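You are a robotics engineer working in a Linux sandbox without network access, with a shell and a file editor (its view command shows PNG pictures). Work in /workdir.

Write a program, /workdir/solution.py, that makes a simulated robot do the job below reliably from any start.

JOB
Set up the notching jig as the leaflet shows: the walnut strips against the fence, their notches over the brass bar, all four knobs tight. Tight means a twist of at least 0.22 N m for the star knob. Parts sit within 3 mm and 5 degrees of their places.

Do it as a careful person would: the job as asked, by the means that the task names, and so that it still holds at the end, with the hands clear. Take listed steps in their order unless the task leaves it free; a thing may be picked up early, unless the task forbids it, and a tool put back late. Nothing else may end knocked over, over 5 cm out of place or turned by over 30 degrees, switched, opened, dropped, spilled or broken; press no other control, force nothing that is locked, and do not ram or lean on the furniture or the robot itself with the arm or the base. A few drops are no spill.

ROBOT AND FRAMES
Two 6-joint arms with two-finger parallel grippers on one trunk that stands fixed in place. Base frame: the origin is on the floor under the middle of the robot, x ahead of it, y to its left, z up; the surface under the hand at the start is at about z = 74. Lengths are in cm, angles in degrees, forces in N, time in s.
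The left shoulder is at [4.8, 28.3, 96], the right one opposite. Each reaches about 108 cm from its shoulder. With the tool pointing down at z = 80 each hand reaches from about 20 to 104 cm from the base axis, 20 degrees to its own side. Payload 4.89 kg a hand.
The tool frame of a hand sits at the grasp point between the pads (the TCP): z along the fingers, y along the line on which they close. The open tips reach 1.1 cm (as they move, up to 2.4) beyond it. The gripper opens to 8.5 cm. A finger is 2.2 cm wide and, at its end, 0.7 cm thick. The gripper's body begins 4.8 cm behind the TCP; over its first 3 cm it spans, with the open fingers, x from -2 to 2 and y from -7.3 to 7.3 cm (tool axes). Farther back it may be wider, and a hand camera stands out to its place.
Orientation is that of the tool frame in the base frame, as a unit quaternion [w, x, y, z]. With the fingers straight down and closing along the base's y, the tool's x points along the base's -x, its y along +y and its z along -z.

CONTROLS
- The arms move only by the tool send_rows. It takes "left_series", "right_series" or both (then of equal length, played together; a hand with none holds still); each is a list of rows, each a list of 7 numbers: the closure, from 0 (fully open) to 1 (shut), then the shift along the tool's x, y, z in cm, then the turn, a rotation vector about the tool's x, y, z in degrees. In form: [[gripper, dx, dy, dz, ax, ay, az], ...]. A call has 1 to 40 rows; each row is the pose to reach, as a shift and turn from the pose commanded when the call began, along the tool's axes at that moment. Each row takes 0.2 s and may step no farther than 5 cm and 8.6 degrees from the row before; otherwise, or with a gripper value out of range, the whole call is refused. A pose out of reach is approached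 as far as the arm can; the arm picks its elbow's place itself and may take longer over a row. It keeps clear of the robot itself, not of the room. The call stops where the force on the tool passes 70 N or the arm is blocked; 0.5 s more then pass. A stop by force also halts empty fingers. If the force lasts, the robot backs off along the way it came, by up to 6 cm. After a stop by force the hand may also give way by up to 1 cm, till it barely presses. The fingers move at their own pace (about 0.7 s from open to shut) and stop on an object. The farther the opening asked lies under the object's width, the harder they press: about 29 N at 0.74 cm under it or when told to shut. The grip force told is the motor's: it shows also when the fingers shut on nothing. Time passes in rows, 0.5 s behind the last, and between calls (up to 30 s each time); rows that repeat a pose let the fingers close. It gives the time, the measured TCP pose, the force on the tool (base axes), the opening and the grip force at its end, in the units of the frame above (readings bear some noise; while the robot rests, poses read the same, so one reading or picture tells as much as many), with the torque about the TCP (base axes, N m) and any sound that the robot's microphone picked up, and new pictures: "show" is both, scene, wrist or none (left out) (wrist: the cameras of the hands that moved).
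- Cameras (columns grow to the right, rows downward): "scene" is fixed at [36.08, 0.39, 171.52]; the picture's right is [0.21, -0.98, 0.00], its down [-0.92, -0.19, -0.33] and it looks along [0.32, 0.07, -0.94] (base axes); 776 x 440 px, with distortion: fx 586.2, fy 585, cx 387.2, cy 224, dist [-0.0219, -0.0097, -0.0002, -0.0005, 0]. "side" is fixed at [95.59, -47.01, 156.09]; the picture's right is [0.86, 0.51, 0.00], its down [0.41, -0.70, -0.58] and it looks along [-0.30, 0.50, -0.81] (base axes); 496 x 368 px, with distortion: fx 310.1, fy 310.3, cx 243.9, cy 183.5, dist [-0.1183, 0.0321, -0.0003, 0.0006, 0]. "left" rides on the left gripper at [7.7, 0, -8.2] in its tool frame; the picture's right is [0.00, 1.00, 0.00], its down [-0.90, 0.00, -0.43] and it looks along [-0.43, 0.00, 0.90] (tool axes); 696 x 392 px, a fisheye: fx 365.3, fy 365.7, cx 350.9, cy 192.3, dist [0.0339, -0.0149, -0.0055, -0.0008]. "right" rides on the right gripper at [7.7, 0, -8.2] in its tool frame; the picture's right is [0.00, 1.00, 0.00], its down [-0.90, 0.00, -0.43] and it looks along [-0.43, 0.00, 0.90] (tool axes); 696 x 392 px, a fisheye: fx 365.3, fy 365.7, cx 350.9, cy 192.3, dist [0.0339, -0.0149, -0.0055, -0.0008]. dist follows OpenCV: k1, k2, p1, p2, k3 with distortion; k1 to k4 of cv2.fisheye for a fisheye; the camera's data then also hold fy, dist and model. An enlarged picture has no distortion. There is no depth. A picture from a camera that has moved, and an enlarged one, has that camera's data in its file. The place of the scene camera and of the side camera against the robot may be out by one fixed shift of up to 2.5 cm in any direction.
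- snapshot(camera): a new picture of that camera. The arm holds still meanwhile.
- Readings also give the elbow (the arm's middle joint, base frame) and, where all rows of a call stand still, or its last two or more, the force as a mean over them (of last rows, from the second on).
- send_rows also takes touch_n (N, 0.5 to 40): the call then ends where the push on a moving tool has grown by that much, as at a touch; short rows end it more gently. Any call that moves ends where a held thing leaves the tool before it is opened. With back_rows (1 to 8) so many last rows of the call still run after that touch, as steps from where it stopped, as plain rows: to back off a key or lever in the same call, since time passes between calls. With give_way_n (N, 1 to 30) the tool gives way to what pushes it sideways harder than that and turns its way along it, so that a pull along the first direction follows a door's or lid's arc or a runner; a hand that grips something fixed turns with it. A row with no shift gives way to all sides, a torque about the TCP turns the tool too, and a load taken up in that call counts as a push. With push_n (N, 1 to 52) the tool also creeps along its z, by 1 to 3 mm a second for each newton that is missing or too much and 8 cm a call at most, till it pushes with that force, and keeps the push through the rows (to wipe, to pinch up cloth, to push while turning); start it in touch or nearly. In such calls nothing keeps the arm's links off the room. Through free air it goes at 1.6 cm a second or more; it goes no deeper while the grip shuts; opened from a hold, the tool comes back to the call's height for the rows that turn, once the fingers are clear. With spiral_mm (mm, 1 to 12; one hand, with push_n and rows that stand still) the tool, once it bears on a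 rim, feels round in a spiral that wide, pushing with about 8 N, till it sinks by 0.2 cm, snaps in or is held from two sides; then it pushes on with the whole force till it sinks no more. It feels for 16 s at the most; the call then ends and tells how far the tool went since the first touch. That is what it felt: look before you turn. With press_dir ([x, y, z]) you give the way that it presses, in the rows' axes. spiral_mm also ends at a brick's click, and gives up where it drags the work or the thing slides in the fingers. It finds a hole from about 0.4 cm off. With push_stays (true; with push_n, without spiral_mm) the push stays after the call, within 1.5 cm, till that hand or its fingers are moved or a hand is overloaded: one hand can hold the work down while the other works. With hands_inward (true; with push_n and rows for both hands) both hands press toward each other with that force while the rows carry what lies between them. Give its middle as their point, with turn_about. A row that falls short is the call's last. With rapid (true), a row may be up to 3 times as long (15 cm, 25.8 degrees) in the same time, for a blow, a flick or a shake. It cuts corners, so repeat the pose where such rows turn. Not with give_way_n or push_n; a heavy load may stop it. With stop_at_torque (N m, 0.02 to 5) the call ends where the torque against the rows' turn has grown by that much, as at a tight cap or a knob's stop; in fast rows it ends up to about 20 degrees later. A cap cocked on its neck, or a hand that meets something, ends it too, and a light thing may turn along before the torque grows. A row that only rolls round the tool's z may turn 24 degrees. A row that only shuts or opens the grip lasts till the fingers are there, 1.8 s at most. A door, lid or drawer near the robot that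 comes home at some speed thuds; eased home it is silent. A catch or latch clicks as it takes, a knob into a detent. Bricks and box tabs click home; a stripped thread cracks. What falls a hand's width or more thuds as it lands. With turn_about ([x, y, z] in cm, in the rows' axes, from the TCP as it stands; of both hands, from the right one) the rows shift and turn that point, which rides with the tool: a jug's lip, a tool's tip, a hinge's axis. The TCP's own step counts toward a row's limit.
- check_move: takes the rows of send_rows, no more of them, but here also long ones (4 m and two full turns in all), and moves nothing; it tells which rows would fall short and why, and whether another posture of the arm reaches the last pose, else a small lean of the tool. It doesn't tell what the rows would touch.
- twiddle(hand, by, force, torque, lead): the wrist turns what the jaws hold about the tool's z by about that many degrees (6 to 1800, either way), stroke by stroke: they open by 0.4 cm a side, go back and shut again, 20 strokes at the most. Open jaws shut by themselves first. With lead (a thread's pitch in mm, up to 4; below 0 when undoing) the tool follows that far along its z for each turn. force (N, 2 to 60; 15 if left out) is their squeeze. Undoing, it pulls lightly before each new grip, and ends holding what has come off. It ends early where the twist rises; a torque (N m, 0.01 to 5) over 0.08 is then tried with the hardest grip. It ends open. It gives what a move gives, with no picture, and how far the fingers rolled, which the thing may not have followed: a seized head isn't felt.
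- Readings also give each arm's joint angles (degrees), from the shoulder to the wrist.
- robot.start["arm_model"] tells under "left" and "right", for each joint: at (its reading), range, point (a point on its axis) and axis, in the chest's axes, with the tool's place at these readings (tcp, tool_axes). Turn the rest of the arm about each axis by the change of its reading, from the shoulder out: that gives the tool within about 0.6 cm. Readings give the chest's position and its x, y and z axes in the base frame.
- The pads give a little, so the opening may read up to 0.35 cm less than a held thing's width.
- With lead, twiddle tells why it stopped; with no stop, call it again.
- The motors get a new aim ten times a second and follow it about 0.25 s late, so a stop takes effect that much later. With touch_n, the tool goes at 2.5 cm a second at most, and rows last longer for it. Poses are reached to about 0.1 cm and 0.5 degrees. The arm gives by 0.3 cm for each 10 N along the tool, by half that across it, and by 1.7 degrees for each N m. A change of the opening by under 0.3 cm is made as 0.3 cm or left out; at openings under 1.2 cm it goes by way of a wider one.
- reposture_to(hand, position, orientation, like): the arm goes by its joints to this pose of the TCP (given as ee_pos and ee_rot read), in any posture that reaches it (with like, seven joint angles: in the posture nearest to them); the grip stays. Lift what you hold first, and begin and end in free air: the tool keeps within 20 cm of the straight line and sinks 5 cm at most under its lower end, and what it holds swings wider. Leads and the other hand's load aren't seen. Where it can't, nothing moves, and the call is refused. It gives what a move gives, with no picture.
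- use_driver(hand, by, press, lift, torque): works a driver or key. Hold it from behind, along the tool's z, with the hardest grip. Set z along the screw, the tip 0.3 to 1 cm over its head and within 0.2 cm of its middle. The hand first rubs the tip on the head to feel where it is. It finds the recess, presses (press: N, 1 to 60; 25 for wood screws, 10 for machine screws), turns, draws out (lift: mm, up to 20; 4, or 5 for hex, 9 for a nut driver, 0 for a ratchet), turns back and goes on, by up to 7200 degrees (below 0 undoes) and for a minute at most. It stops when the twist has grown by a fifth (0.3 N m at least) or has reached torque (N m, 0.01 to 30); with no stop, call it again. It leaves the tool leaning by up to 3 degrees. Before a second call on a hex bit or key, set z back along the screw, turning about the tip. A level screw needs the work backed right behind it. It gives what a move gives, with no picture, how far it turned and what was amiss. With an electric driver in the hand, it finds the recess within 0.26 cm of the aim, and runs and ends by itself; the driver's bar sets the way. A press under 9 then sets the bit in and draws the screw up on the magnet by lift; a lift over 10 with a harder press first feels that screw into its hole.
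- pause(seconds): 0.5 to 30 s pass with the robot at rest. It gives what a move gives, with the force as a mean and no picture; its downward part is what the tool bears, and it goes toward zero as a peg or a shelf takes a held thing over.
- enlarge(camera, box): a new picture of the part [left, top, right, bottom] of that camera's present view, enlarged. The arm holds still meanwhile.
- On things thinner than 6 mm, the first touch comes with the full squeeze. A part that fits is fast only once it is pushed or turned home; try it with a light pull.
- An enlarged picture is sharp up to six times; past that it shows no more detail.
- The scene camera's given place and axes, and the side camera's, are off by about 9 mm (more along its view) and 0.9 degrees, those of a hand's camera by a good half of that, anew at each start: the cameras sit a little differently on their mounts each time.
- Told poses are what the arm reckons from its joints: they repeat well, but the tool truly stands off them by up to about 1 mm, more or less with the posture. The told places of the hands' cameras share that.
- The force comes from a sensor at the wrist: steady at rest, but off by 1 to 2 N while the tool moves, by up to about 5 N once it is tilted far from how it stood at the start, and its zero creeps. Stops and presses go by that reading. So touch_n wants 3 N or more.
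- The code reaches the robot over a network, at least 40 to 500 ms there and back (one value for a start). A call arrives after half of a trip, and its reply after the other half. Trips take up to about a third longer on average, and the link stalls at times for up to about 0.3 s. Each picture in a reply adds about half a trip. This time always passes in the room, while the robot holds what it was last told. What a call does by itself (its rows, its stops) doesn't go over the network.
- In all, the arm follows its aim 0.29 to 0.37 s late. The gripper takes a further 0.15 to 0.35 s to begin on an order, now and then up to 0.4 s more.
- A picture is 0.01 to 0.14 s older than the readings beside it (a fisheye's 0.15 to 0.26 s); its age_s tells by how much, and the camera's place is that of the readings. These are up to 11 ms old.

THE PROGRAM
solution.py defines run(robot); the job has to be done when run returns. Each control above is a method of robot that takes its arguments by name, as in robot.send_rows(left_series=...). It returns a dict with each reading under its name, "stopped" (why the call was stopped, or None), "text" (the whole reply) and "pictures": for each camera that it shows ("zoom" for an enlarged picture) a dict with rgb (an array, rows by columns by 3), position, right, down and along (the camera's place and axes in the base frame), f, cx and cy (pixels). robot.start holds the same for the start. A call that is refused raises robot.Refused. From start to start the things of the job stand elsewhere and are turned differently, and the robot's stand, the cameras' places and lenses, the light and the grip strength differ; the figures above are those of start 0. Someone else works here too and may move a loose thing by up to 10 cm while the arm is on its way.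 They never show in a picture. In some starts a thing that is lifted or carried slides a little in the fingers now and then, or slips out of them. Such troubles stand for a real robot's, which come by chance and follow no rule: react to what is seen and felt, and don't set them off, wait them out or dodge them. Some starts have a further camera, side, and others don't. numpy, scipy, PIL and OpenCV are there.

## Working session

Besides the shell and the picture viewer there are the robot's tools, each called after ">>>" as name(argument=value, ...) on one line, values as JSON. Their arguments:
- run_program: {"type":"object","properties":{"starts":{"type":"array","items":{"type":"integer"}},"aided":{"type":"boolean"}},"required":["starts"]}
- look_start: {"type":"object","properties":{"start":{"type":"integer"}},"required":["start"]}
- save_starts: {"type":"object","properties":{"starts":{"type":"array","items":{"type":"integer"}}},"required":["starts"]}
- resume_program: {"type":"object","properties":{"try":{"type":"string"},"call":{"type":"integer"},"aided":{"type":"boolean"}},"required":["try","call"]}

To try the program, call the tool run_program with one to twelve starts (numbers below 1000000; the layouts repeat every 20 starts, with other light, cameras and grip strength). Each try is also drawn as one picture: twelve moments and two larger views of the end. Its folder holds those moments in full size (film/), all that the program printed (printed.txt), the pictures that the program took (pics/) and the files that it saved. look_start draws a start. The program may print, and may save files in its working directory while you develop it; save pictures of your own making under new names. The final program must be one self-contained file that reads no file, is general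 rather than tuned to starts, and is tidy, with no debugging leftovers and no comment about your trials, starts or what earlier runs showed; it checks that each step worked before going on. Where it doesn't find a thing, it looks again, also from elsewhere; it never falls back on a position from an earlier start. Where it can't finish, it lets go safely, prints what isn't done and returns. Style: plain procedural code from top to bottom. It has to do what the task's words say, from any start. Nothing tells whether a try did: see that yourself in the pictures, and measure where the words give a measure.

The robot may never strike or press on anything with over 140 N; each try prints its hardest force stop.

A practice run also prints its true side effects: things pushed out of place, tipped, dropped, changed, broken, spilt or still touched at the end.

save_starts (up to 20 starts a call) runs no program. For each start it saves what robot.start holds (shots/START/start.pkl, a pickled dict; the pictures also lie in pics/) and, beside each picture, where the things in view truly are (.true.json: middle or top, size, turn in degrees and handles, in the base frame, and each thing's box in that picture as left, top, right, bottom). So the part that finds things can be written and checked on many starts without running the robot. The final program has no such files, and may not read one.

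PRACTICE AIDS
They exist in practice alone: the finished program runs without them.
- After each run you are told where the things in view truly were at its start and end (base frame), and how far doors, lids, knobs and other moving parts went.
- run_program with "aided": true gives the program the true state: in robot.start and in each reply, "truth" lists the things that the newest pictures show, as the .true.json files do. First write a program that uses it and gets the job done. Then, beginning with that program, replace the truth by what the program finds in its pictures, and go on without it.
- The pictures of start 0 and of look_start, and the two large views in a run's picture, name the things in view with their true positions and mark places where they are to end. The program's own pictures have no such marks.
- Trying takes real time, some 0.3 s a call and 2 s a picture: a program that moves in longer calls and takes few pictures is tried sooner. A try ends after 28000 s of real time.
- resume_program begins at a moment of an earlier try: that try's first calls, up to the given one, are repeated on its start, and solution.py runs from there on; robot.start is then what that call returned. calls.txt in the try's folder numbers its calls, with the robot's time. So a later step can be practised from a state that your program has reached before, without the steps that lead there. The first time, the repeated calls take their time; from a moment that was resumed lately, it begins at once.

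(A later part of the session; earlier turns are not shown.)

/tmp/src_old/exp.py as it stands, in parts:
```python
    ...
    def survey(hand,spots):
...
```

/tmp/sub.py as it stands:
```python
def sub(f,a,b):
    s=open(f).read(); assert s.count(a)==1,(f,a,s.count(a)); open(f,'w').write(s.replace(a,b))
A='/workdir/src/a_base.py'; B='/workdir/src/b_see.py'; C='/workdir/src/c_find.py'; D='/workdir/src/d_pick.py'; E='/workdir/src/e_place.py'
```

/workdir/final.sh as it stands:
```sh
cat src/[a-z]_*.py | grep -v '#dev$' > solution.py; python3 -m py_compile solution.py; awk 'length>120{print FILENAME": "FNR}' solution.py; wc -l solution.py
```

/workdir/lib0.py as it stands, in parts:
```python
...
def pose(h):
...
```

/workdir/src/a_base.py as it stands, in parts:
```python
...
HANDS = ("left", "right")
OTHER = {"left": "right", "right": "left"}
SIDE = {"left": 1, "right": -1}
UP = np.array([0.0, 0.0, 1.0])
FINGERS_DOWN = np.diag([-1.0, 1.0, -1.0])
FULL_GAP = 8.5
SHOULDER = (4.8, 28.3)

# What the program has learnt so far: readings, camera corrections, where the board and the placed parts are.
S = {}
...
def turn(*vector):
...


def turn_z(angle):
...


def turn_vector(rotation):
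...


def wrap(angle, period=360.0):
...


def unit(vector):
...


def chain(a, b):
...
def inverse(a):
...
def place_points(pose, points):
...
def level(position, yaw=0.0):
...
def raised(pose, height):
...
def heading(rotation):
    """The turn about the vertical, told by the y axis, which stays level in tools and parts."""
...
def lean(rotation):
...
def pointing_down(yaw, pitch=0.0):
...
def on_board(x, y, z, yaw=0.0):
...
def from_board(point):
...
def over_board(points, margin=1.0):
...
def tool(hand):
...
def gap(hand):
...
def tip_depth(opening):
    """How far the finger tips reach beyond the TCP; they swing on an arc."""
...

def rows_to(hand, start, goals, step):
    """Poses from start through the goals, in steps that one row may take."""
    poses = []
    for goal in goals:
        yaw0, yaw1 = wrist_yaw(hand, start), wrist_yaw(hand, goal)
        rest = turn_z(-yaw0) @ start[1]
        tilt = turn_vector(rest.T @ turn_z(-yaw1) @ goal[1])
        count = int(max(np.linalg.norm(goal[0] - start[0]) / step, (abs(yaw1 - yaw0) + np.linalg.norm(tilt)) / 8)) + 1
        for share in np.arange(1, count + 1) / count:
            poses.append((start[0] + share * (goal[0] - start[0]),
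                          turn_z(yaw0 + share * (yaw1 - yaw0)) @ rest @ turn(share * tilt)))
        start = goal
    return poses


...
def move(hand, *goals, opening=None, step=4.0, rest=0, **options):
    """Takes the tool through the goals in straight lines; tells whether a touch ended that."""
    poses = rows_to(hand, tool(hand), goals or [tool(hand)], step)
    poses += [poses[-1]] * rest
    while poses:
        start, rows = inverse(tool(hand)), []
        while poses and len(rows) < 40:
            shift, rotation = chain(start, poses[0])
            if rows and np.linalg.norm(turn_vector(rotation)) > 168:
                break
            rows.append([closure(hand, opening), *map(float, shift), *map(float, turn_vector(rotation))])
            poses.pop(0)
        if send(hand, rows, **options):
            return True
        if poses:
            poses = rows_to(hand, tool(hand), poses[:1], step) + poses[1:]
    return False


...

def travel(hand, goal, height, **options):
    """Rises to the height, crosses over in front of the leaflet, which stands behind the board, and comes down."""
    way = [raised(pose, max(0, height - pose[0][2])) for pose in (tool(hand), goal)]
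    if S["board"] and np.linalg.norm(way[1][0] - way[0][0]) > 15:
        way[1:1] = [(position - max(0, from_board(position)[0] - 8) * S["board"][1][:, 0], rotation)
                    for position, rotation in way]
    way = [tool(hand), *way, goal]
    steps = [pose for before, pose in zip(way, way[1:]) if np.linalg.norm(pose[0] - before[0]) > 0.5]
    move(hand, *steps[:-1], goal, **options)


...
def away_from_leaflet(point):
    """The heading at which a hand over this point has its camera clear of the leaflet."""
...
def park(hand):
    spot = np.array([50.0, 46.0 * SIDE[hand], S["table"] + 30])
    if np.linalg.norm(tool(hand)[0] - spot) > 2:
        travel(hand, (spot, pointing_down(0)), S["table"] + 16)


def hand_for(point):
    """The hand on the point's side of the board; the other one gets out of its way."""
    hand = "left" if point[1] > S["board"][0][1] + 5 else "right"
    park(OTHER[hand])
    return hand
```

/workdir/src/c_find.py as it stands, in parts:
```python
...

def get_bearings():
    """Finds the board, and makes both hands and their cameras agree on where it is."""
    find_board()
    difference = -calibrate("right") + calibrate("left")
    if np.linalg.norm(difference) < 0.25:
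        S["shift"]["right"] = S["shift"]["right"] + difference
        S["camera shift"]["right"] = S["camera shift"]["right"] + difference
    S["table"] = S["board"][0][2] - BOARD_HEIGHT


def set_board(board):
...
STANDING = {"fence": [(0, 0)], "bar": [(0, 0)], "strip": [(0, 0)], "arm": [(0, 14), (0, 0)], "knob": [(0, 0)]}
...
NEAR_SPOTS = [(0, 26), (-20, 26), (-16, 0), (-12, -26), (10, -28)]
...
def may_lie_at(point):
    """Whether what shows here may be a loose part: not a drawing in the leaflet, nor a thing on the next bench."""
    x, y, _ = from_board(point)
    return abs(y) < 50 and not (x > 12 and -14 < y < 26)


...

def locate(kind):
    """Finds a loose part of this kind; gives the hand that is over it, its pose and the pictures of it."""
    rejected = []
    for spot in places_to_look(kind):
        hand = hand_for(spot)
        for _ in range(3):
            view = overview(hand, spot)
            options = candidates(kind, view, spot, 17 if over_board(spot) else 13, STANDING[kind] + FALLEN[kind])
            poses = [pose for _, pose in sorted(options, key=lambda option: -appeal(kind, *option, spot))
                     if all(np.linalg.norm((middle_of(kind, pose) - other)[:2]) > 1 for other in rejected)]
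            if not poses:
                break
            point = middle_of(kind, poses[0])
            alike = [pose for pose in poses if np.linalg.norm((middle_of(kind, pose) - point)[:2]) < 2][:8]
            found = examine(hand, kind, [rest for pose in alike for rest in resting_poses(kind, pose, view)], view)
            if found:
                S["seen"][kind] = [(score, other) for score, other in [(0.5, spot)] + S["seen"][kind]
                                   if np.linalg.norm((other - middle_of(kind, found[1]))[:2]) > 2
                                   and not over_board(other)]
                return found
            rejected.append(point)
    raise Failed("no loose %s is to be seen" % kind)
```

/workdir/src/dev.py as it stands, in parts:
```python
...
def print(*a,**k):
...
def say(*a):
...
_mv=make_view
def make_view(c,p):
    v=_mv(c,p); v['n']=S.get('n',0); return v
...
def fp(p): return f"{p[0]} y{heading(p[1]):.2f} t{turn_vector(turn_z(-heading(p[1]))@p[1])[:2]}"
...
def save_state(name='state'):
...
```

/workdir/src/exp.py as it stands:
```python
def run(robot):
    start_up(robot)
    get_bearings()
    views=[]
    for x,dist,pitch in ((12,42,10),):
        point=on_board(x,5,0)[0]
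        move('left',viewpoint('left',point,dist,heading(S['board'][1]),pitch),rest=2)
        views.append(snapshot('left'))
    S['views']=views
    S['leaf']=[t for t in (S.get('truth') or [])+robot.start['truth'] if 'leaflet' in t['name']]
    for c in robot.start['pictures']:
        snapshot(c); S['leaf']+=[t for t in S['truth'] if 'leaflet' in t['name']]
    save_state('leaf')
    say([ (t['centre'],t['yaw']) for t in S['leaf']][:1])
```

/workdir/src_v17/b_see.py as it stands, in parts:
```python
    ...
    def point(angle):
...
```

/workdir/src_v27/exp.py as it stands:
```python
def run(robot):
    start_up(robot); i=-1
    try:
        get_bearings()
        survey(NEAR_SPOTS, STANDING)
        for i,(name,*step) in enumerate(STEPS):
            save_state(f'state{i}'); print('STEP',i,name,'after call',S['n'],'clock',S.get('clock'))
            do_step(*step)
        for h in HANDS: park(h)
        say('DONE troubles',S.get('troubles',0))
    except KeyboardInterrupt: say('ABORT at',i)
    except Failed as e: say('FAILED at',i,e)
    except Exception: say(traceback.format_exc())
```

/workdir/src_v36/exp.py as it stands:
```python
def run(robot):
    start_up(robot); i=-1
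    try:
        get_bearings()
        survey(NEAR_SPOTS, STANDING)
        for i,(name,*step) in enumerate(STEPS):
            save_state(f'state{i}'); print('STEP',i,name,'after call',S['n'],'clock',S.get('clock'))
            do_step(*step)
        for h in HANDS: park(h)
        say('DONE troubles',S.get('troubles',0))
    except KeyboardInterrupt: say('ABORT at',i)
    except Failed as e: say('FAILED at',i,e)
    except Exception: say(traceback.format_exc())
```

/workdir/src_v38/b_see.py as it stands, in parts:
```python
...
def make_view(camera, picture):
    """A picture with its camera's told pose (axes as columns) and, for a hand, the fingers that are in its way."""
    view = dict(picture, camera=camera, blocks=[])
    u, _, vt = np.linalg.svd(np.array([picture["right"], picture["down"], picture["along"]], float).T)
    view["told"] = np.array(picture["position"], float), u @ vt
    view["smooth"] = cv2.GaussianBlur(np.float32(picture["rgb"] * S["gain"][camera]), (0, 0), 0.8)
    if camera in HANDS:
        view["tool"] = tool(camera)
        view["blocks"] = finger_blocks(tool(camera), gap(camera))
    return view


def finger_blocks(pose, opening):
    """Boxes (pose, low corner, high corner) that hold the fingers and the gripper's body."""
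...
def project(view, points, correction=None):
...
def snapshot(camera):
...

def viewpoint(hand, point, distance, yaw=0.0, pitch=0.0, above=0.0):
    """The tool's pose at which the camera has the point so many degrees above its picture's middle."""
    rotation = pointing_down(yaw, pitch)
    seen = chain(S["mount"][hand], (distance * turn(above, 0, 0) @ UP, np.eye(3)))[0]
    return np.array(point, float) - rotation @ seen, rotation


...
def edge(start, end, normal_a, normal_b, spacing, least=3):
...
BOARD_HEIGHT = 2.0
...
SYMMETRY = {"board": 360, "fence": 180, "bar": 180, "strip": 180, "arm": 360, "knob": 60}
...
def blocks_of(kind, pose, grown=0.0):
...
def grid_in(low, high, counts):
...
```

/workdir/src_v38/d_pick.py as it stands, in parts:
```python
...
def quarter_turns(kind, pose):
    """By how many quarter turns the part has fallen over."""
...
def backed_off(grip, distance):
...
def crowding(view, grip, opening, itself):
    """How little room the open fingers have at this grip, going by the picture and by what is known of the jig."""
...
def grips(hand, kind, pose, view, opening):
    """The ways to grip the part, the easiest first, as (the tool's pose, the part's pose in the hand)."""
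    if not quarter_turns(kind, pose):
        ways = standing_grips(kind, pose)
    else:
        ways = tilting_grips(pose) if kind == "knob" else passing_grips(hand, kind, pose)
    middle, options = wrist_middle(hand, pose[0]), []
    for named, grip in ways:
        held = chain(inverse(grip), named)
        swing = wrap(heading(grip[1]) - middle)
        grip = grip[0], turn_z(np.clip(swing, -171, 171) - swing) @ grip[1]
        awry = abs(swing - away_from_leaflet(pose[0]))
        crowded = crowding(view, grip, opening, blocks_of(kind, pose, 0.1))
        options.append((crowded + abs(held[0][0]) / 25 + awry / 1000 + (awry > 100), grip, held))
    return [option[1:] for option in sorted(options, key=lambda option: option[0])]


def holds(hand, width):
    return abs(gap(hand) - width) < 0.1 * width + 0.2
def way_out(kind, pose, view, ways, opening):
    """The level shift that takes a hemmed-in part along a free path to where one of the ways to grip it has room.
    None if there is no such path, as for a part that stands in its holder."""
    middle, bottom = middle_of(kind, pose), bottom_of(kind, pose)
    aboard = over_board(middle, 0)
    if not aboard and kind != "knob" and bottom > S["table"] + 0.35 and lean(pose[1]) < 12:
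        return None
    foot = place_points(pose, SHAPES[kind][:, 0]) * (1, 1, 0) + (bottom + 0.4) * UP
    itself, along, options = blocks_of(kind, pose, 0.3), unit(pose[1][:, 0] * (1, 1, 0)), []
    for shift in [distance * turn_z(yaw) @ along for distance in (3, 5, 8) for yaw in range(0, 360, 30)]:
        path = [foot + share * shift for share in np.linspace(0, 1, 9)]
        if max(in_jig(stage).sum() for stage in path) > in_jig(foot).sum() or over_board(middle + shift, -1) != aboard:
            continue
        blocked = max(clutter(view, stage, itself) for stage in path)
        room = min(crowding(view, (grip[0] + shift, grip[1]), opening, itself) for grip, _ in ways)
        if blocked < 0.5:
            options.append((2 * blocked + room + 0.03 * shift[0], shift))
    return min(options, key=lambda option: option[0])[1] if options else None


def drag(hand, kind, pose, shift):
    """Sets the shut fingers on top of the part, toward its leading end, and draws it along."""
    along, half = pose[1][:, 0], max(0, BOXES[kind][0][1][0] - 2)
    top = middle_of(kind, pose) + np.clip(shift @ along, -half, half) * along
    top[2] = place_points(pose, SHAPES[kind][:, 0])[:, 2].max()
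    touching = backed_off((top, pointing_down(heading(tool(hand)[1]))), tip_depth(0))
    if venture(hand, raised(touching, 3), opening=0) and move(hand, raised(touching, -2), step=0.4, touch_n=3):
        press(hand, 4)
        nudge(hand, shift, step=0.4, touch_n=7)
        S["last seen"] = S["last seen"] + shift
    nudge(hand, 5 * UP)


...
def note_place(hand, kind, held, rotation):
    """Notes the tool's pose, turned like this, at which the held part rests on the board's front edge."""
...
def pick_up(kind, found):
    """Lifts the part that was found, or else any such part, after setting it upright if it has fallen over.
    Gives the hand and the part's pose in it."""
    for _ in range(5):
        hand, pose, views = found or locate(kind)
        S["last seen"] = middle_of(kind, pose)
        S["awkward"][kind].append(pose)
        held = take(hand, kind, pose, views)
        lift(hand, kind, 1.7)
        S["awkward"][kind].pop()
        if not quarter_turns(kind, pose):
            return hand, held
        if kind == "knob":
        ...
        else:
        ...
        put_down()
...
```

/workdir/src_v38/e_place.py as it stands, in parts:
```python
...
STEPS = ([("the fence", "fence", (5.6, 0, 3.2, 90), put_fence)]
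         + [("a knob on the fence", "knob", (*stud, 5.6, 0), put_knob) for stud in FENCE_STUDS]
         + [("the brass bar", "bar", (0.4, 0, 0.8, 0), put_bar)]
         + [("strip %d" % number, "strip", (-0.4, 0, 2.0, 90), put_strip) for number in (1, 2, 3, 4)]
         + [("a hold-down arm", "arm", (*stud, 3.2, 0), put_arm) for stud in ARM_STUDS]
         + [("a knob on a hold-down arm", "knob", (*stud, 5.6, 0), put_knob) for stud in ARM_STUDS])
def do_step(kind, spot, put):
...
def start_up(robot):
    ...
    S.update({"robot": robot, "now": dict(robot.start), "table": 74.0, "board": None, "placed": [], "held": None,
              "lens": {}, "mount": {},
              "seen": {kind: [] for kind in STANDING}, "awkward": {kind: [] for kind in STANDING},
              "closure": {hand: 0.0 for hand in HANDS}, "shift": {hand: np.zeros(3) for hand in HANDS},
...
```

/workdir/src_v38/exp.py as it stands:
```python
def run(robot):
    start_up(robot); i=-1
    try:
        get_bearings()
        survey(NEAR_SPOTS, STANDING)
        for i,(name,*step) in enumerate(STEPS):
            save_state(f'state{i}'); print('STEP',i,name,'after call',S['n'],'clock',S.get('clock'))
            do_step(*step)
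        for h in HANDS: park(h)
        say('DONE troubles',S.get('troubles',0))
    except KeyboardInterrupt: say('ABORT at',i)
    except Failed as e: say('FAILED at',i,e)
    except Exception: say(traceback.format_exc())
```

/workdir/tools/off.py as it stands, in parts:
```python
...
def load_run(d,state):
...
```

View /tmp/m.jpg

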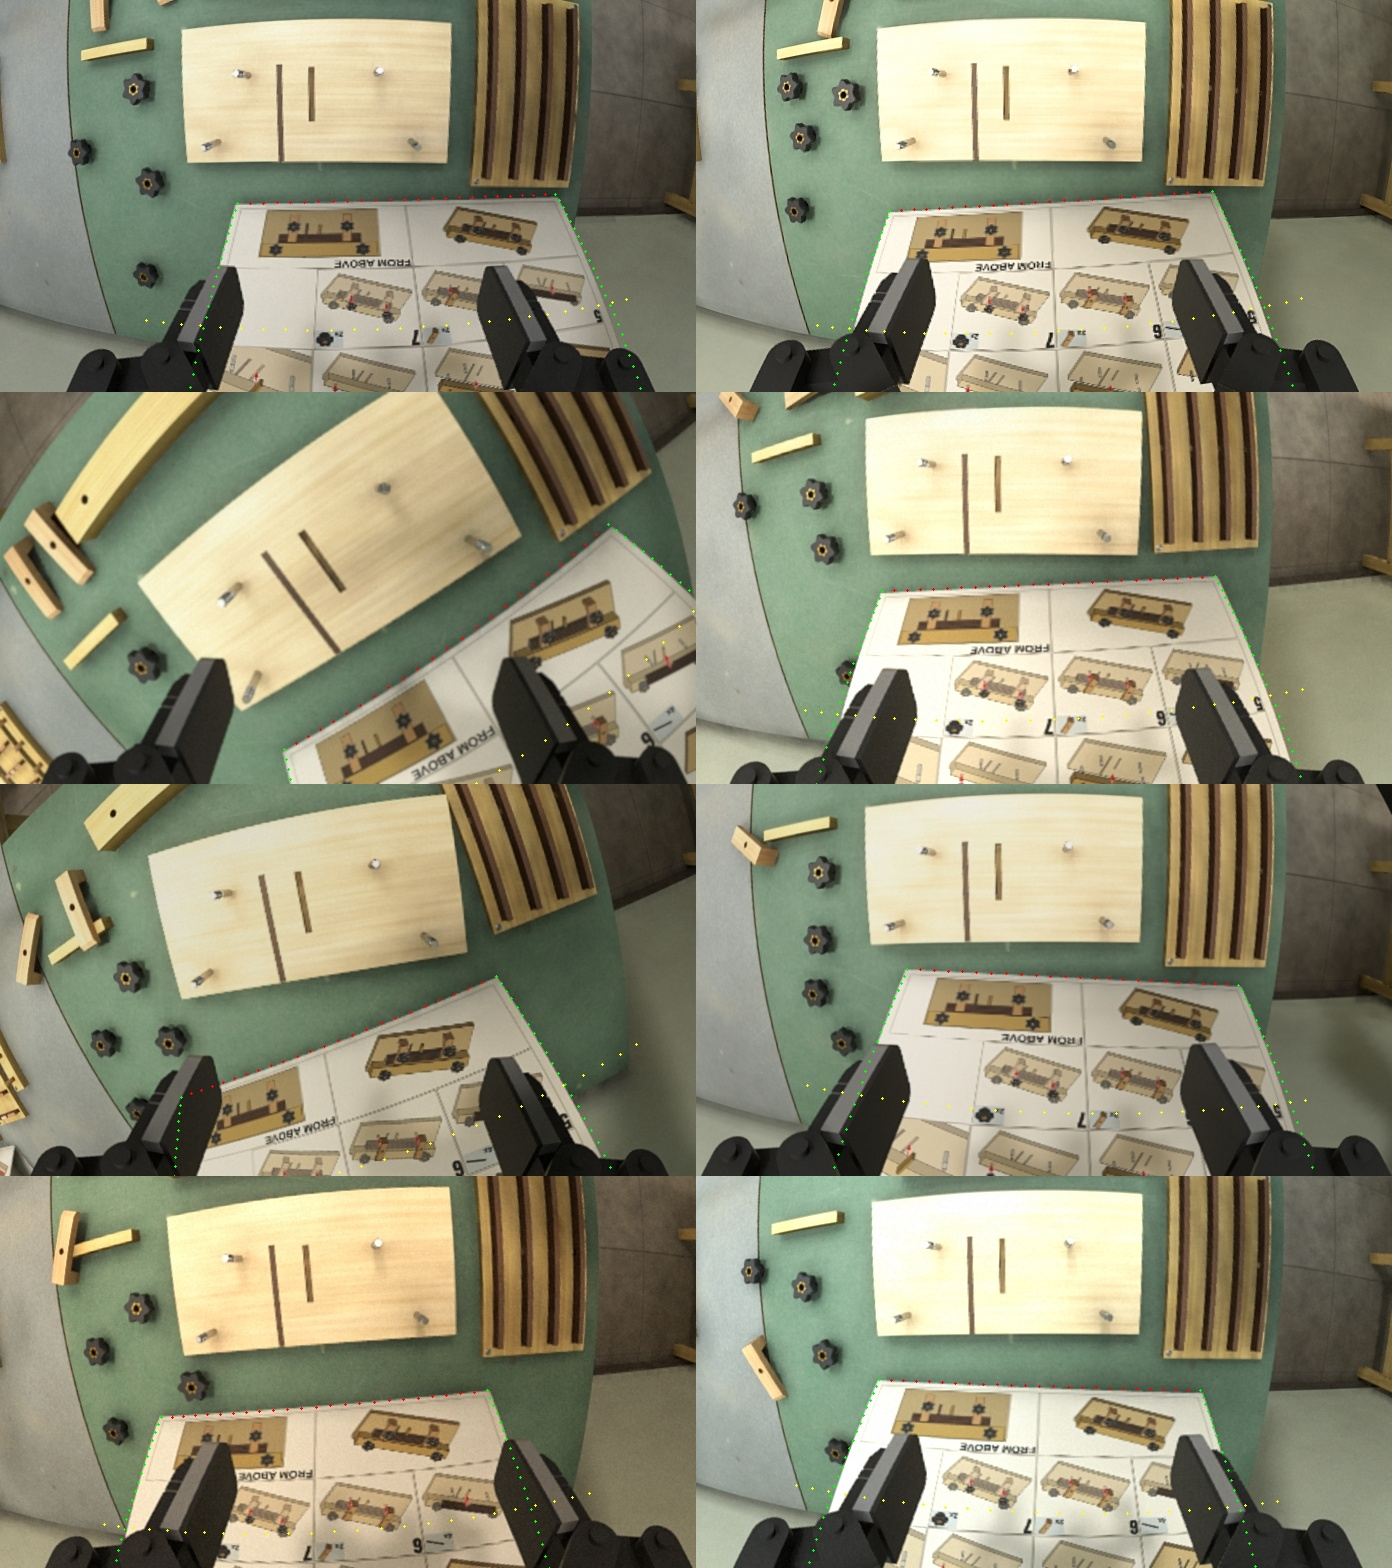

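```bash
cd /workdir && cat > /tmp/e5.py <<'E'
exec(open('/tmp/sub.py').read())
sub(A,'''SHOULDER = (4.8, 28.3)
''','''SHOULDER = (4.8, 28.3)
ARM_BASE = np.array([6.0, 42.0, 96.0])
''')
sub(A,'''def rows_to(hand''','''def outward(hand, position):
    return unit((position - ARM_BASE * (1, SIDE[hand], 1)) * (1, 1, 0))


def overreach(hand, pose):
    """How far the pose lies beyond what the arm reaches with its elbow still a little bent."""
    wrist = pose[0] - 24.2 * pose[1][:, 2] - 10 * outward(hand, pose[0])
    return np.linalg.norm(wrist - ARM_BASE * (1, SIDE[hand], 1)) - 81.8


def within_reach(hand, pose):
    return pose[0] - 1.1 * max(0, overreach(hand, pose)) * outward(hand, pose[0]), pose[1]


def rows_to(hand''')
sub(A,'''    poses = rows_to(hand, tool(hand), goals or [tool(hand)], step)
''','''    poses = rows_to(hand, tool(hand), [within_reach(hand, goal) for goal in goals] or [tool(hand)], step)
''')
sub(A,'''def travel(hand''','''def in_front(position, limit):
    """The position, drawn forward if need be, so that it lies no farther behind the board's middle than the limit."""
    return position - max(0, from_board(position)[0] - limit) * S["board"][1][:, 0] if S["board"] else position


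def travel(hand''')
sub(A,'''    if S["board"] and np.linalg.norm(way[1][0] - way[0][0]) > 15:
        way[1:1] = [(position - max(0, from_board(position)[0] - 8) * S["board"][1][:, 0], rotation)
                    for position, rotation in way]
''','''    if np.linalg.norm(way[1][0] - way[0][0]) > 15:
        way[1:1] = [(in_front(position, 8), rotation) for position, rotation in way]
''')
sub(A,'''    x, y, _ = from_board(point)
    return -np.sign(y) * np.clip(6 * (x - 3), 0, 60)
''','''    x, y, _ = place_points(inverse(S["leaflet"]), point)
    return -np.sign(y) * np.clip(6 * (x + 10), 0, 60)


def by_leaflet(points):
    """Which points lie within 1 cm of the leaflet, which leans back, or in the wall behind it."""
    x, y, z = np.moveaxis(place_points(inverse(S["leaflet"]), points), -1, 0)
    return ((np.abs(y) < 22) & (z < 27.5) & (x > z / 2 - 1)) | (x > 21.5)
''')
sub(A,'''    spot = np.array([50.0, 46.0 * SIDE[hand], S["table"] + 30])
''','''    spot = in_front(np.array([50.0, 46.0 * SIDE[hand], S["table"] + 30]), 12)
''')
sub(A,'''    """The hand on the point's side of the board; the other one gets out of its way."""
    hand = "left" if point[1] > S["board"][0][1] + 5 else "right"
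''','''    """The hand on the point's side of the board, or, far out, of the robot; the other one gets out of its way."""
    hand = "left" if point[1] > (S["board"][0][1] + 5 if point[0] < 85 else 0) else "right"
''')
sub(B,'''    """A picture with its camera's told pose (axes as columns) and, for a hand, the fingers that are in its way."""
    view = dict(picture, camera=camera, blocks=[])
''','''    """A picture with its camera's told pose (axes as columns) and what is in its way: the leaflet, the fingers."""
    face = chain(S["leaflet"], (np.zeros(3), turn(0, LEAFLET_SLOPE, 0)))
    view = dict(picture, camera=camera, blocks=[(face, np.array([0, -21.3, 0]), np.array([1, 21.3, 30]))])
''')
sub(B,'''        view["blocks"] = finger_blocks(tool(camera), gap(camera))''','''        view["blocks"] += finger_blocks(tool(camera), gap(camera))''')
sub(B,'''def make_view(''','''LEAFLET_SLOPE = 27
# The ways to swing the hand, as (roll, pitch), the slightest first; a pitch leaves the fingers level.
SWINGS = sorted(((roll, pitch) for roll in range(-32, 33, 4) for pitch in range(-32, 33, 4)),
                key=lambda swing: 3 * abs(swing[0]) + abs(swing[1]))


def make_view(''')
sub(B,'''def viewpoint(hand''','''def swung_clear(hand, pose, pivot, opening=FULL_GAP):
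    """The tool's pose, swung round the pivot as little as it takes to be within reach and clear of the leaflet.
    None if no swing does it."""
    boxes = [box[1:] for box in finger_blocks(pose, opening)] + [((-4, -4, -30), (4, 4, -8)), ((4, -3, -12), (10, 3, -6))]
    hull = np.vstack([grid_in(low, high, (3, 3, 6)) for low, high in boxes])
    for roll, pitch in SWINGS:
        swing = turn(turn_z(heading(pose[1])) @ (roll, pitch, 0))
        swung = pivot + swing @ (pose[0] - pivot), swing @ pose[1]
        if overreach(hand, raised(swung, 3)) < 0 and not by_leaflet(place_points(swung, hull)).any():
            return swung
    return None


def viewpoint(hand''')
sub(B,'''    return np.array(point, float) - rotation @ seen, rotation
''','''    pose = point - rotation @ seen, rotation
    return swung_clear(hand, pose, point) or pose
''')
sub(C,'''def get_bearings():
    """Finds the board, and makes both hands and their cameras agree on where it is."""
''','''def find_leaflet(hand):
    """Finds the leaflet behind the board, by the white rim of its face; notes the middle of its lower edge."""
    move(hand, viewpoint(hand, on_board(14, 4, 0)[0], 42, heading(S["board"][1]), 15), rest=2)
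    view = snapshot(hand)
    rim = [[(inward, y, 0) for inward in (0.7, -0.7)] for y in range(-20, 21, 2)]
    rim += [[turn(0, LEAFLET_SLOPE, 0) @ (0, side * (21 - inward), z) for inward in (0.7, -0.7)]
            for z in range(1, 20, 2) for side in (1, -1)]
    places = place_points(S["board"], grid_in((9, -20, -BOARD_HEIGHT), (27, 24, -BOARD_HEIGHT), (37, 45, 1)))
    options = []
    for yaw in heading(S["board"][1]) + np.arange(-24, 25, 2):
        pixels = project(view, places[:, None] + np.reshape(rim, (-1, 3)) @ turn_z(yaw).T).astype(np.float32)
        white = cv2.remap(view["smooth"].min(2), pixels, None, cv2.INTER_LINEAR, borderMode=cv2.BORDER_REPLICATE)
        scores = np.clip(white[:, ::2] - white[:, 1::2], 0, 60).mean(1)
        options.append((scores.max(), level(places[scores.argmax()], yaw)))
    score, leaflet = max(options, key=lambda option: option[0])
    print('leaflet score', score)  #dev
    if score > 20:
        S["leaflet"] = leaflet


def get_bearings():
    """Finds the board and the leaflet, and makes both hands and their cameras agree on where they are."""
''')
sub(C,'''    S["table"] = S["board"][0][2] - BOARD_HEIGHT
''','''    S["table"] = S["board"][0][2] - BOARD_HEIGHT
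    find_leaflet("left")
''')
sub(C,'''    """Whether what shows here may be a loose part: not a drawing in the leaflet, nor a thing on the next bench."""
    x, y, _ = from_board(point)
    return abs(y) < 50 and not (x > 12 and -14 < y < 26)
''','''    """Whether what shows here may be a loose part to be had: not a drawing in the leaflet, a thing on the next
    bench, or out of all reach."""
    distance = np.hypot(point[0] - ARM_BASE[0], abs(point[1]) - ARM_BASE[1])
    return abs(from_board(point)[1]) < 50 and distance < 103 and not by_leaflet(point)
''')
sub(E,'''"lens": {}, "mount": {},
''','''"leaflet": level((1000, 0, 0)), "lens": {}, "mount": {},
''')
sub(D,'''    """The ways to grip the part, the easiest first, as (the tool's pose, the part's pose in the hand)."""''','''    """The ways to grip the part, the easiest first, as (the tool's pose, the part's pose in the hand).
    The hand leans where it cannot get at the part otherwise."""''')
sub(D,'''        held = chain(inverse(grip), named)
        swing = wrap(heading(grip[1]) - middle)
        grip = grip[0], turn_z(np.clip(swing, -171, 171) - swing) @ grip[1]
        awry = abs(swing - away_from_leaflet(pose[0]))
        crowded = crowding(view, grip, opening, blocks_of(kind, pose, 0.1))
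        options.append((crowded + abs(held[0][0]) / 25 + awry / 1000 + (awry > 100), grip, held))
''','''        held = chain(inverse(grip), named)
        swing = wrap(heading(grip[1]) - middle)
        straight = grip[0], turn_z(np.clip(swing, -171, 171) - swing) @ grip[1]
        grip = swung_clear(hand, straight, backed_off(straight, 0.4 - tip_depth(opening))[0], opening)
        if grip:
            change = chain(inverse(grip), straight)
            awry = abs(swing - away_from_leaflet(pose[0]))
            cost = abs(held[0][0]) / 25 + awry / 1000 + (awry > 100) + np.abs(turn_vector(change[1])) @ (3, 1, 0) / 20
            options.append((cost + crowding(view, grip, opening, blocks_of(kind, pose, 0.1)), grip, chain(change, held)))
''')
sub(D,'''        room = min(crowding(view, (grip[0] + shift, grip[1]), opening, itself) for grip, _ in ways)
''','''        room = min((crowding(view, (grip[0] + shift, grip[1]), opening, itself) for grip, _ in ways), default=0)
''')
sub(D,'''    touching = backed_off((top, pointing_down(heading(tool(hand)[1]))), tip_depth(0))
    if venture''','''    touching = swung_clear(hand, backed_off((top, pointing_down(heading(tool(hand)[1]))), tip_depth(0)), top, 0)
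    if not touching:
        return
    if venture''')
sub(D,'''    """Lifts the part that was found, or else any such part, after setting it upright if it has fallen over.
    Gives the hand and the part's pose in it."""''','''    """Lifts the part that was found, or else any such part. One that has fallen over, or that the hand gets at only
    by leaning, is first set down upright and near by. Gives the hand and the part's pose in it."""''')
sub(D,'''        if not quarter_turns(kind, pose):
            return hand, held
        if kind == "knob":
''','''        if not quarter_turns(kind, pose) and lean(held[1]) < 2:
            return hand, held
        if not quarter_turns(kind, pose):
            alongside = wrap(heading(S["board"][1]) + 90 - heading(pose[1]), min(SYMMETRY[kind], 180))
            note_place(hand, kind, held, turn_z(alongside) @ tool(hand)[1])
        elif kind == "knob":
''')
E
python3 /tmp/e5.py; sh final.sh; grep -n "def pick_up" -A32 src/d_pick.py; grep -n "def overview" -A4 src/c_find.py
```

```text
solution.py: 396
solution.py: 1211
1702 solution.py
260:def pick_up(kind, found):
261-    """Lifts the part that was found, or else any such part. One that has fallen over, or that the hand gets at only
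262-    by leaning, is first set down upright and near by. Gives the hand and the part's pose in it."""
263-    for _ in range(5):
264-        hand, pose, views = found or locate(kind)
265-        S["last seen"] = middle_of(kind, pose)
266-        S["awkward"][kind].append(pose)
267-        held = take(hand, kind, pose, views)
268-        lift(hand, kind, 1.7)
269-        S["awkward"][kind].pop()
270-        if not quarter_turns(kind, pose) and lean(held[1]) < 2:
271-            return hand, held
272-        if not quarter_turns(kind, pose):
273-            alongside = wrap(heading(S["board"][1]) + 90 - heading(pose[1]), min(SYMMETRY[kind], 180))
274-            note_place(hand, kind, held, turn_z(alongside) @ tool(hand)[1])
275-        elif kind == "knob":
276-            tilt = min(np.degrees(np.arccos(max(pose[1][2, 2], -1))), 70)
277-            note_place(hand, kind, held, pointing_down(-168 * SIDE[hand], tilt - 15))
278-        else:
279-            pass_over(hand, kind, held)
280-        put_down()
281-        S["seen"][kind].insert(0, (1.0, S["last seen"]))
282-        found = None
283-    raise Failed("the %s does not stay upright" % kind)
286:def overview(hand, spot):
287-    travel(hand, viewpoint(hand, spot, 32, 0, 10 if spot[0] < 80 else 0, 5), S["table"] + 13, opening=FULL_GAP, rest=2)
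288-    return snapshot(hand)
289-
290-
```

```bash
cd /workdir && cat > /tmp/e6.py <<'E'
exec(open('/tmp/sub.py').read())
sub(B,'''    boxes = [box[1:] for box in finger_blocks(pose, opening)] + [((-4, -4, -30), (4, 4, -8)), ((4, -3, -12), (10, 3, -6))]
    hull = np.vstack([grid_in(low, high, (3, 3, 6)) for low, high in boxes])
''','''    wrist, camera = ((-4, -4, -30), (4, 4, -8)), ((4, -3, -12), (10, 3, -6))
    hull = np.vstack([grid_in(*box[-2:], (3, 3, 6)) for box in [wrist, camera, *finger_blocks(pose, opening)]])
''')
sub(D,'''            cost = abs(held[0][0]) / 25 + awry / 1000 + (awry > 100) + np.abs(turn_vector(change[1])) @ (3, 1, 0) / 20
            options.append((cost + crowding(view, grip, opening, blocks_of(kind, pose, 0.1)), grip, chain(change, held)))
''','''            cost = abs(held[0][0]) / 25 + awry / 1000 + (awry > 100) + np.abs(turn_vector(change[1])) @ (3, 1, 0) / 20
            cost += crowding(view, grip, opening, blocks_of(kind, pose, 0.1))
            options.append((cost, grip, chain(change, held)))
''')
s=open(C).read(); i=s.index('def find_leaflet'); j=s.index('def get_bearings')
s=s[:i]+'''def leaflet_in(view):
    """Where behind the board the picture shows the white rim of the leaflet's face: the middle of its lower edge.
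    None if it shows none."""
    rim = [[(inward, y, 0) for inward in (0.7, -0.7)] for y in range(-20, 21, 2)]
    rim += [[turn(0, LEAFLET_SLOPE, 0) @ (0, side * (21 - inward), z) for inward in (0.7, -0.7)]
            for z in range(1, 20, 2) for side in (1, -1)]
    places = place_points(S["board"], grid_in((9, -20, -BOARD_HEIGHT), (27, 24, -BOARD_HEIGHT), (37, 45, 1)))
    white, options = view["smooth"].min(2), []
    for yaw in heading(S["board"][1]) + np.arange(-24, 25, 2):
        pixels = project(view, places[:, None] + np.reshape(rim, (-1, 3)) @ turn_z(yaw).T).astype(np.float32)
        shades = cv2.remap(white, pixels, None, cv2.INTER_LINEAR, borderMode=cv2.BORDER_REPLICATE)
        scores = np.clip(shades[:, ::2] - shades[:, 1::2], 0, 60).mean(1)
        options.append((scores.max(), level(places[scores.argmax()], yaw)))
    score, leaflet = max(options, key=lambda option: option[0])
    print('leaflet score', score, leaflet[0], heading(leaflet[1]))  #dev
    return leaflet if score > 25 else None


def find_leaflet():
    for hand in HANDS:
        park(OTHER[hand])
        move(hand, viewpoint(hand, on_board(14, 4 * SIDE[hand], 0)[0], 42, heading(S["board"][1]), 15), rest=2)
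        leaflet = leaflet_in(snapshot(hand))
        if leaflet:
            S["leaflet"] = leaflet
            return


'''+s[j:]
open(C,'w').write(s)
sub(C,'find_leaflet("left")','find_leaflet()')
sub(A,'''def hand_for(point):
    """The hand on the point's side of the board, or, far out, of the robot; the other one gets out of its way."""
    hand = "left" if point[1] > (S["board"][0][1] + 5 if point[0] < 85 else 0) else "right"
''','''def hand_for(point, wanted=None):
    """The hand on the point's side of the board, or, far out, of the robot; the other one gets out of its way."""
    hand = wanted or ("left" if point[1] > (S["board"][0][1] + 5 if point[0] < 85 else 0) else "right")
''')
sub(C,'''def locate(kind):
    """Finds a loose part of this kind; gives the hand that is over it, its pose and the pictures of it."""
''','''def locate(kind, wanted):
    """Finds a loose part of this kind; gives the hand that is over it, its pose and the pictures of it.
    On the board it looks with the wanted hand, if there is one."""
''')
sub(C,'''        hand = hand_for(spot)
        for _ in range(3):''','''        hand = hand_for(spot, wanted if over_board(spot) else None)
        for _ in range(3):''')
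sub(D,'''def pick_up(kind, found):
    """Lifts the part that was found, or else any such part. One that has fallen over, or that the hand gets at only
    by leaning, is first set down upright and near by. Gives the hand and the part's pose in it."""
    for _ in range(5):
        hand, pose, views = found or locate(kind)
''','''def pick_up(kind, spot, found):
    """Lifts the part that was found, or else any such part, with a hand that reaches its spot; gives the hand and
    the part's pose in it. One that has fallen over, or is not to be had like that, is first set upright near by."""
    able = [hand for hand in HANDS if overreach(hand, (on_board(*spot)[0] + 5 * UP, FINGERS_DOWN)) < 0] or HANDS
    for _ in range(5):
        hand, pose, views = found or locate(kind, able[0] if len(able) == 1 else None)
''')
sub(D,'''and lean(held[1]) < 2:''','''and lean(held[1]) < 2 and hand in able:''')
s=open(E).read()
import re
s,n=re.subn(r'pick_up\("(\w+)", found\)',r'pick_up("\1", spot, found)',s); print(n)
open(E,'w').write(s)
E
python3 /tmp/e6.py; sh final.sh; grep -n "pick_up\|locate(" src/dev.py src/*.txt | head; cat > /tmp/lf2.py <<'E'
import sys
sys.path.insert(0,'/workdir/tools')
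from off import *
for s in (1,7,10,14,16,17,19,12):
    load_run(f'/workdir/runs/041_start{s}','leaf'); v=S['views'][0]; t=S['leaf'][0]
    L=chain(level((t['centre'][0],t['centre'][1],74),t['yaw']+90),level((-9.65,0,0))); t0=time.time()
    f=leaflet_in(v); print(s,fp(chain(inverse(L),f)),round(time.time()-t0,1))
    for h,yy in (('left',11.2),('right',11.2),('left',-11.2),('right',-11.2)): print('   ',h,yy,round(overreach(h,(on_board(5.6,yy,10.6)[0],FINGERS_DOWN)),1),end='')
    print()
E
python3 /tmp/lf2.py
```

```text
5
1713 solution.py
src/exp_right.py.txt:32:                    hand,held=pick_up(kind,None)
src/exp_right2.py.txt:32:                    hand,held=pick_up(kind,None)
src/old_d_work.txt:71:def locate(kind):
src/old_d_work.txt:126:def pick_up(kind):
src/old_d_work.txt:128:    hand, pose, view = locate(kind)
src/old_d_work.txt:255:    hand, held = pick_up("fence")
src/old_d_work.txt:302:    hand, held = pick_up("knob")
src/old_d_work.txt:311:    hand, held = pick_up("bar")
src/old_d_work.txt:332:    hand, held = pick_up("strip")
src/old_d_work.txt:344:    hand, held = pick_up("arm")
leaflet score 47.592762 [78.54 18.75 73.98] 0.07534329477061215
1 [-0.02  0.09 -0.02] y-1.92 t[0. 0.] 0.2
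    left 11.2 -20.9    right 11.2 -1.2    left -11.2 -10.8    right -11.2 -14.4
leaflet score 56.914753 [79.04  2.82 73.94] 3.9783528502354306
7 [ 0.07  0.08 -0.06] y-0.02 t[0. 0.] 0.2
    left 11.2 -17.1    right 11.2 -7.6    left -11.2 -4.9    right -11.2 -18.9
leaflet score 43.990585 [85.01 -8.25 74.01] 3.9718007257612657
10 [ 0.11 -0.65  0.01] y0.97 t[0. 0.] 0.2
    left 11.2 -8.0    right 11.2 -9.1    left -11.2 5.4    right -11.2 -17.6
leaflet score 58.40417 [79.56  4.78 73.94] -2.921369856568803
14 [ 0.09  0.45 -0.06] y-0.92 t[0. 0.] 0.2
    left 11.2 -15.5    right 11.2 -4.8    left -11.2 -5.4    right -11.2 -17.8
leaflet score 41.701336 [ 81.7  -14.9   73.96] 1.4726238905688598
16 [-0.15  0.17 -0.04] y0.47 t[0. 0.] 0.2
    left 11.2 -10.3    right 11.2 -10.9    left -11.2 -0.4    right -11.2 -24.1
leaflet score 54.949177 [71.57 10.46 74.03] 41.01698298021512
17 [-0.09 -0.16  0.03] y-0.98 t[0. 0.] 0.2
    left 11.2 -21.3    right 11.2 -13.3    left -11.2 0.1    right -11.2 -8.2
leaflet score 49.826973 [85.89 -2.27 74.  ] -0.04646448738300151
19 [-0.35  0.8  -0.  ] y-1.05 t[0. 0.] 0.2
    left 11.2 -12.8    right 11.2 -3.8    left -11.2 -1.1    right -11.2 -14.6
leaflet score 55.62037 [80.56  6.81 74.1 ] -2.0044217755323537
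12 [ 0.1  -0.02  0.1 ] y-0.00 t[0. 0.] 0.2
    left 11.2 -19.1    right 11.2 -4.4    left -11.2 -7.9    right -11.2 -16.8
```

```bash
cd /workdir && cat > src/exp_full.py.txt <<'E'
def leaf_truth():
    for c in S['robot'].start['pictures']:
        snapshot(c); t=[x for x in S.get('truth') or [] if 'leaflet' in x['name']]
        if t: return t[0]['centre'][:2],t[0]['yaw']
def run(robot):
    start_up(robot); i=-1
    try:
        get_bearings(); first=leaf_truth()
        survey(NEAR_SPOTS, STANDING)
        for i,(name,*step) in enumerate(STEPS):
            save_state(f'state{i}'); print('STEP',i,name,'after call',S['n'],'clock',S.get('clock'))
            do_step(*step)
        say('DONE troubles',S.get('troubles',0))
    except KeyboardInterrupt: say('ABORT at',i)
    except Failed as e: say('FAILED at',i,e)
    except Exception: say(traceback.format_exc())
    try:
        find_leaflet(); say('leaflet',first,leaf_truth())
        for h in HANDS: park(h)
    except Exception: say(traceback.format_exc())
E
cp src/exp_full.py.txt src/exp.py; sh mk.sh
```

```text
(no output)
```

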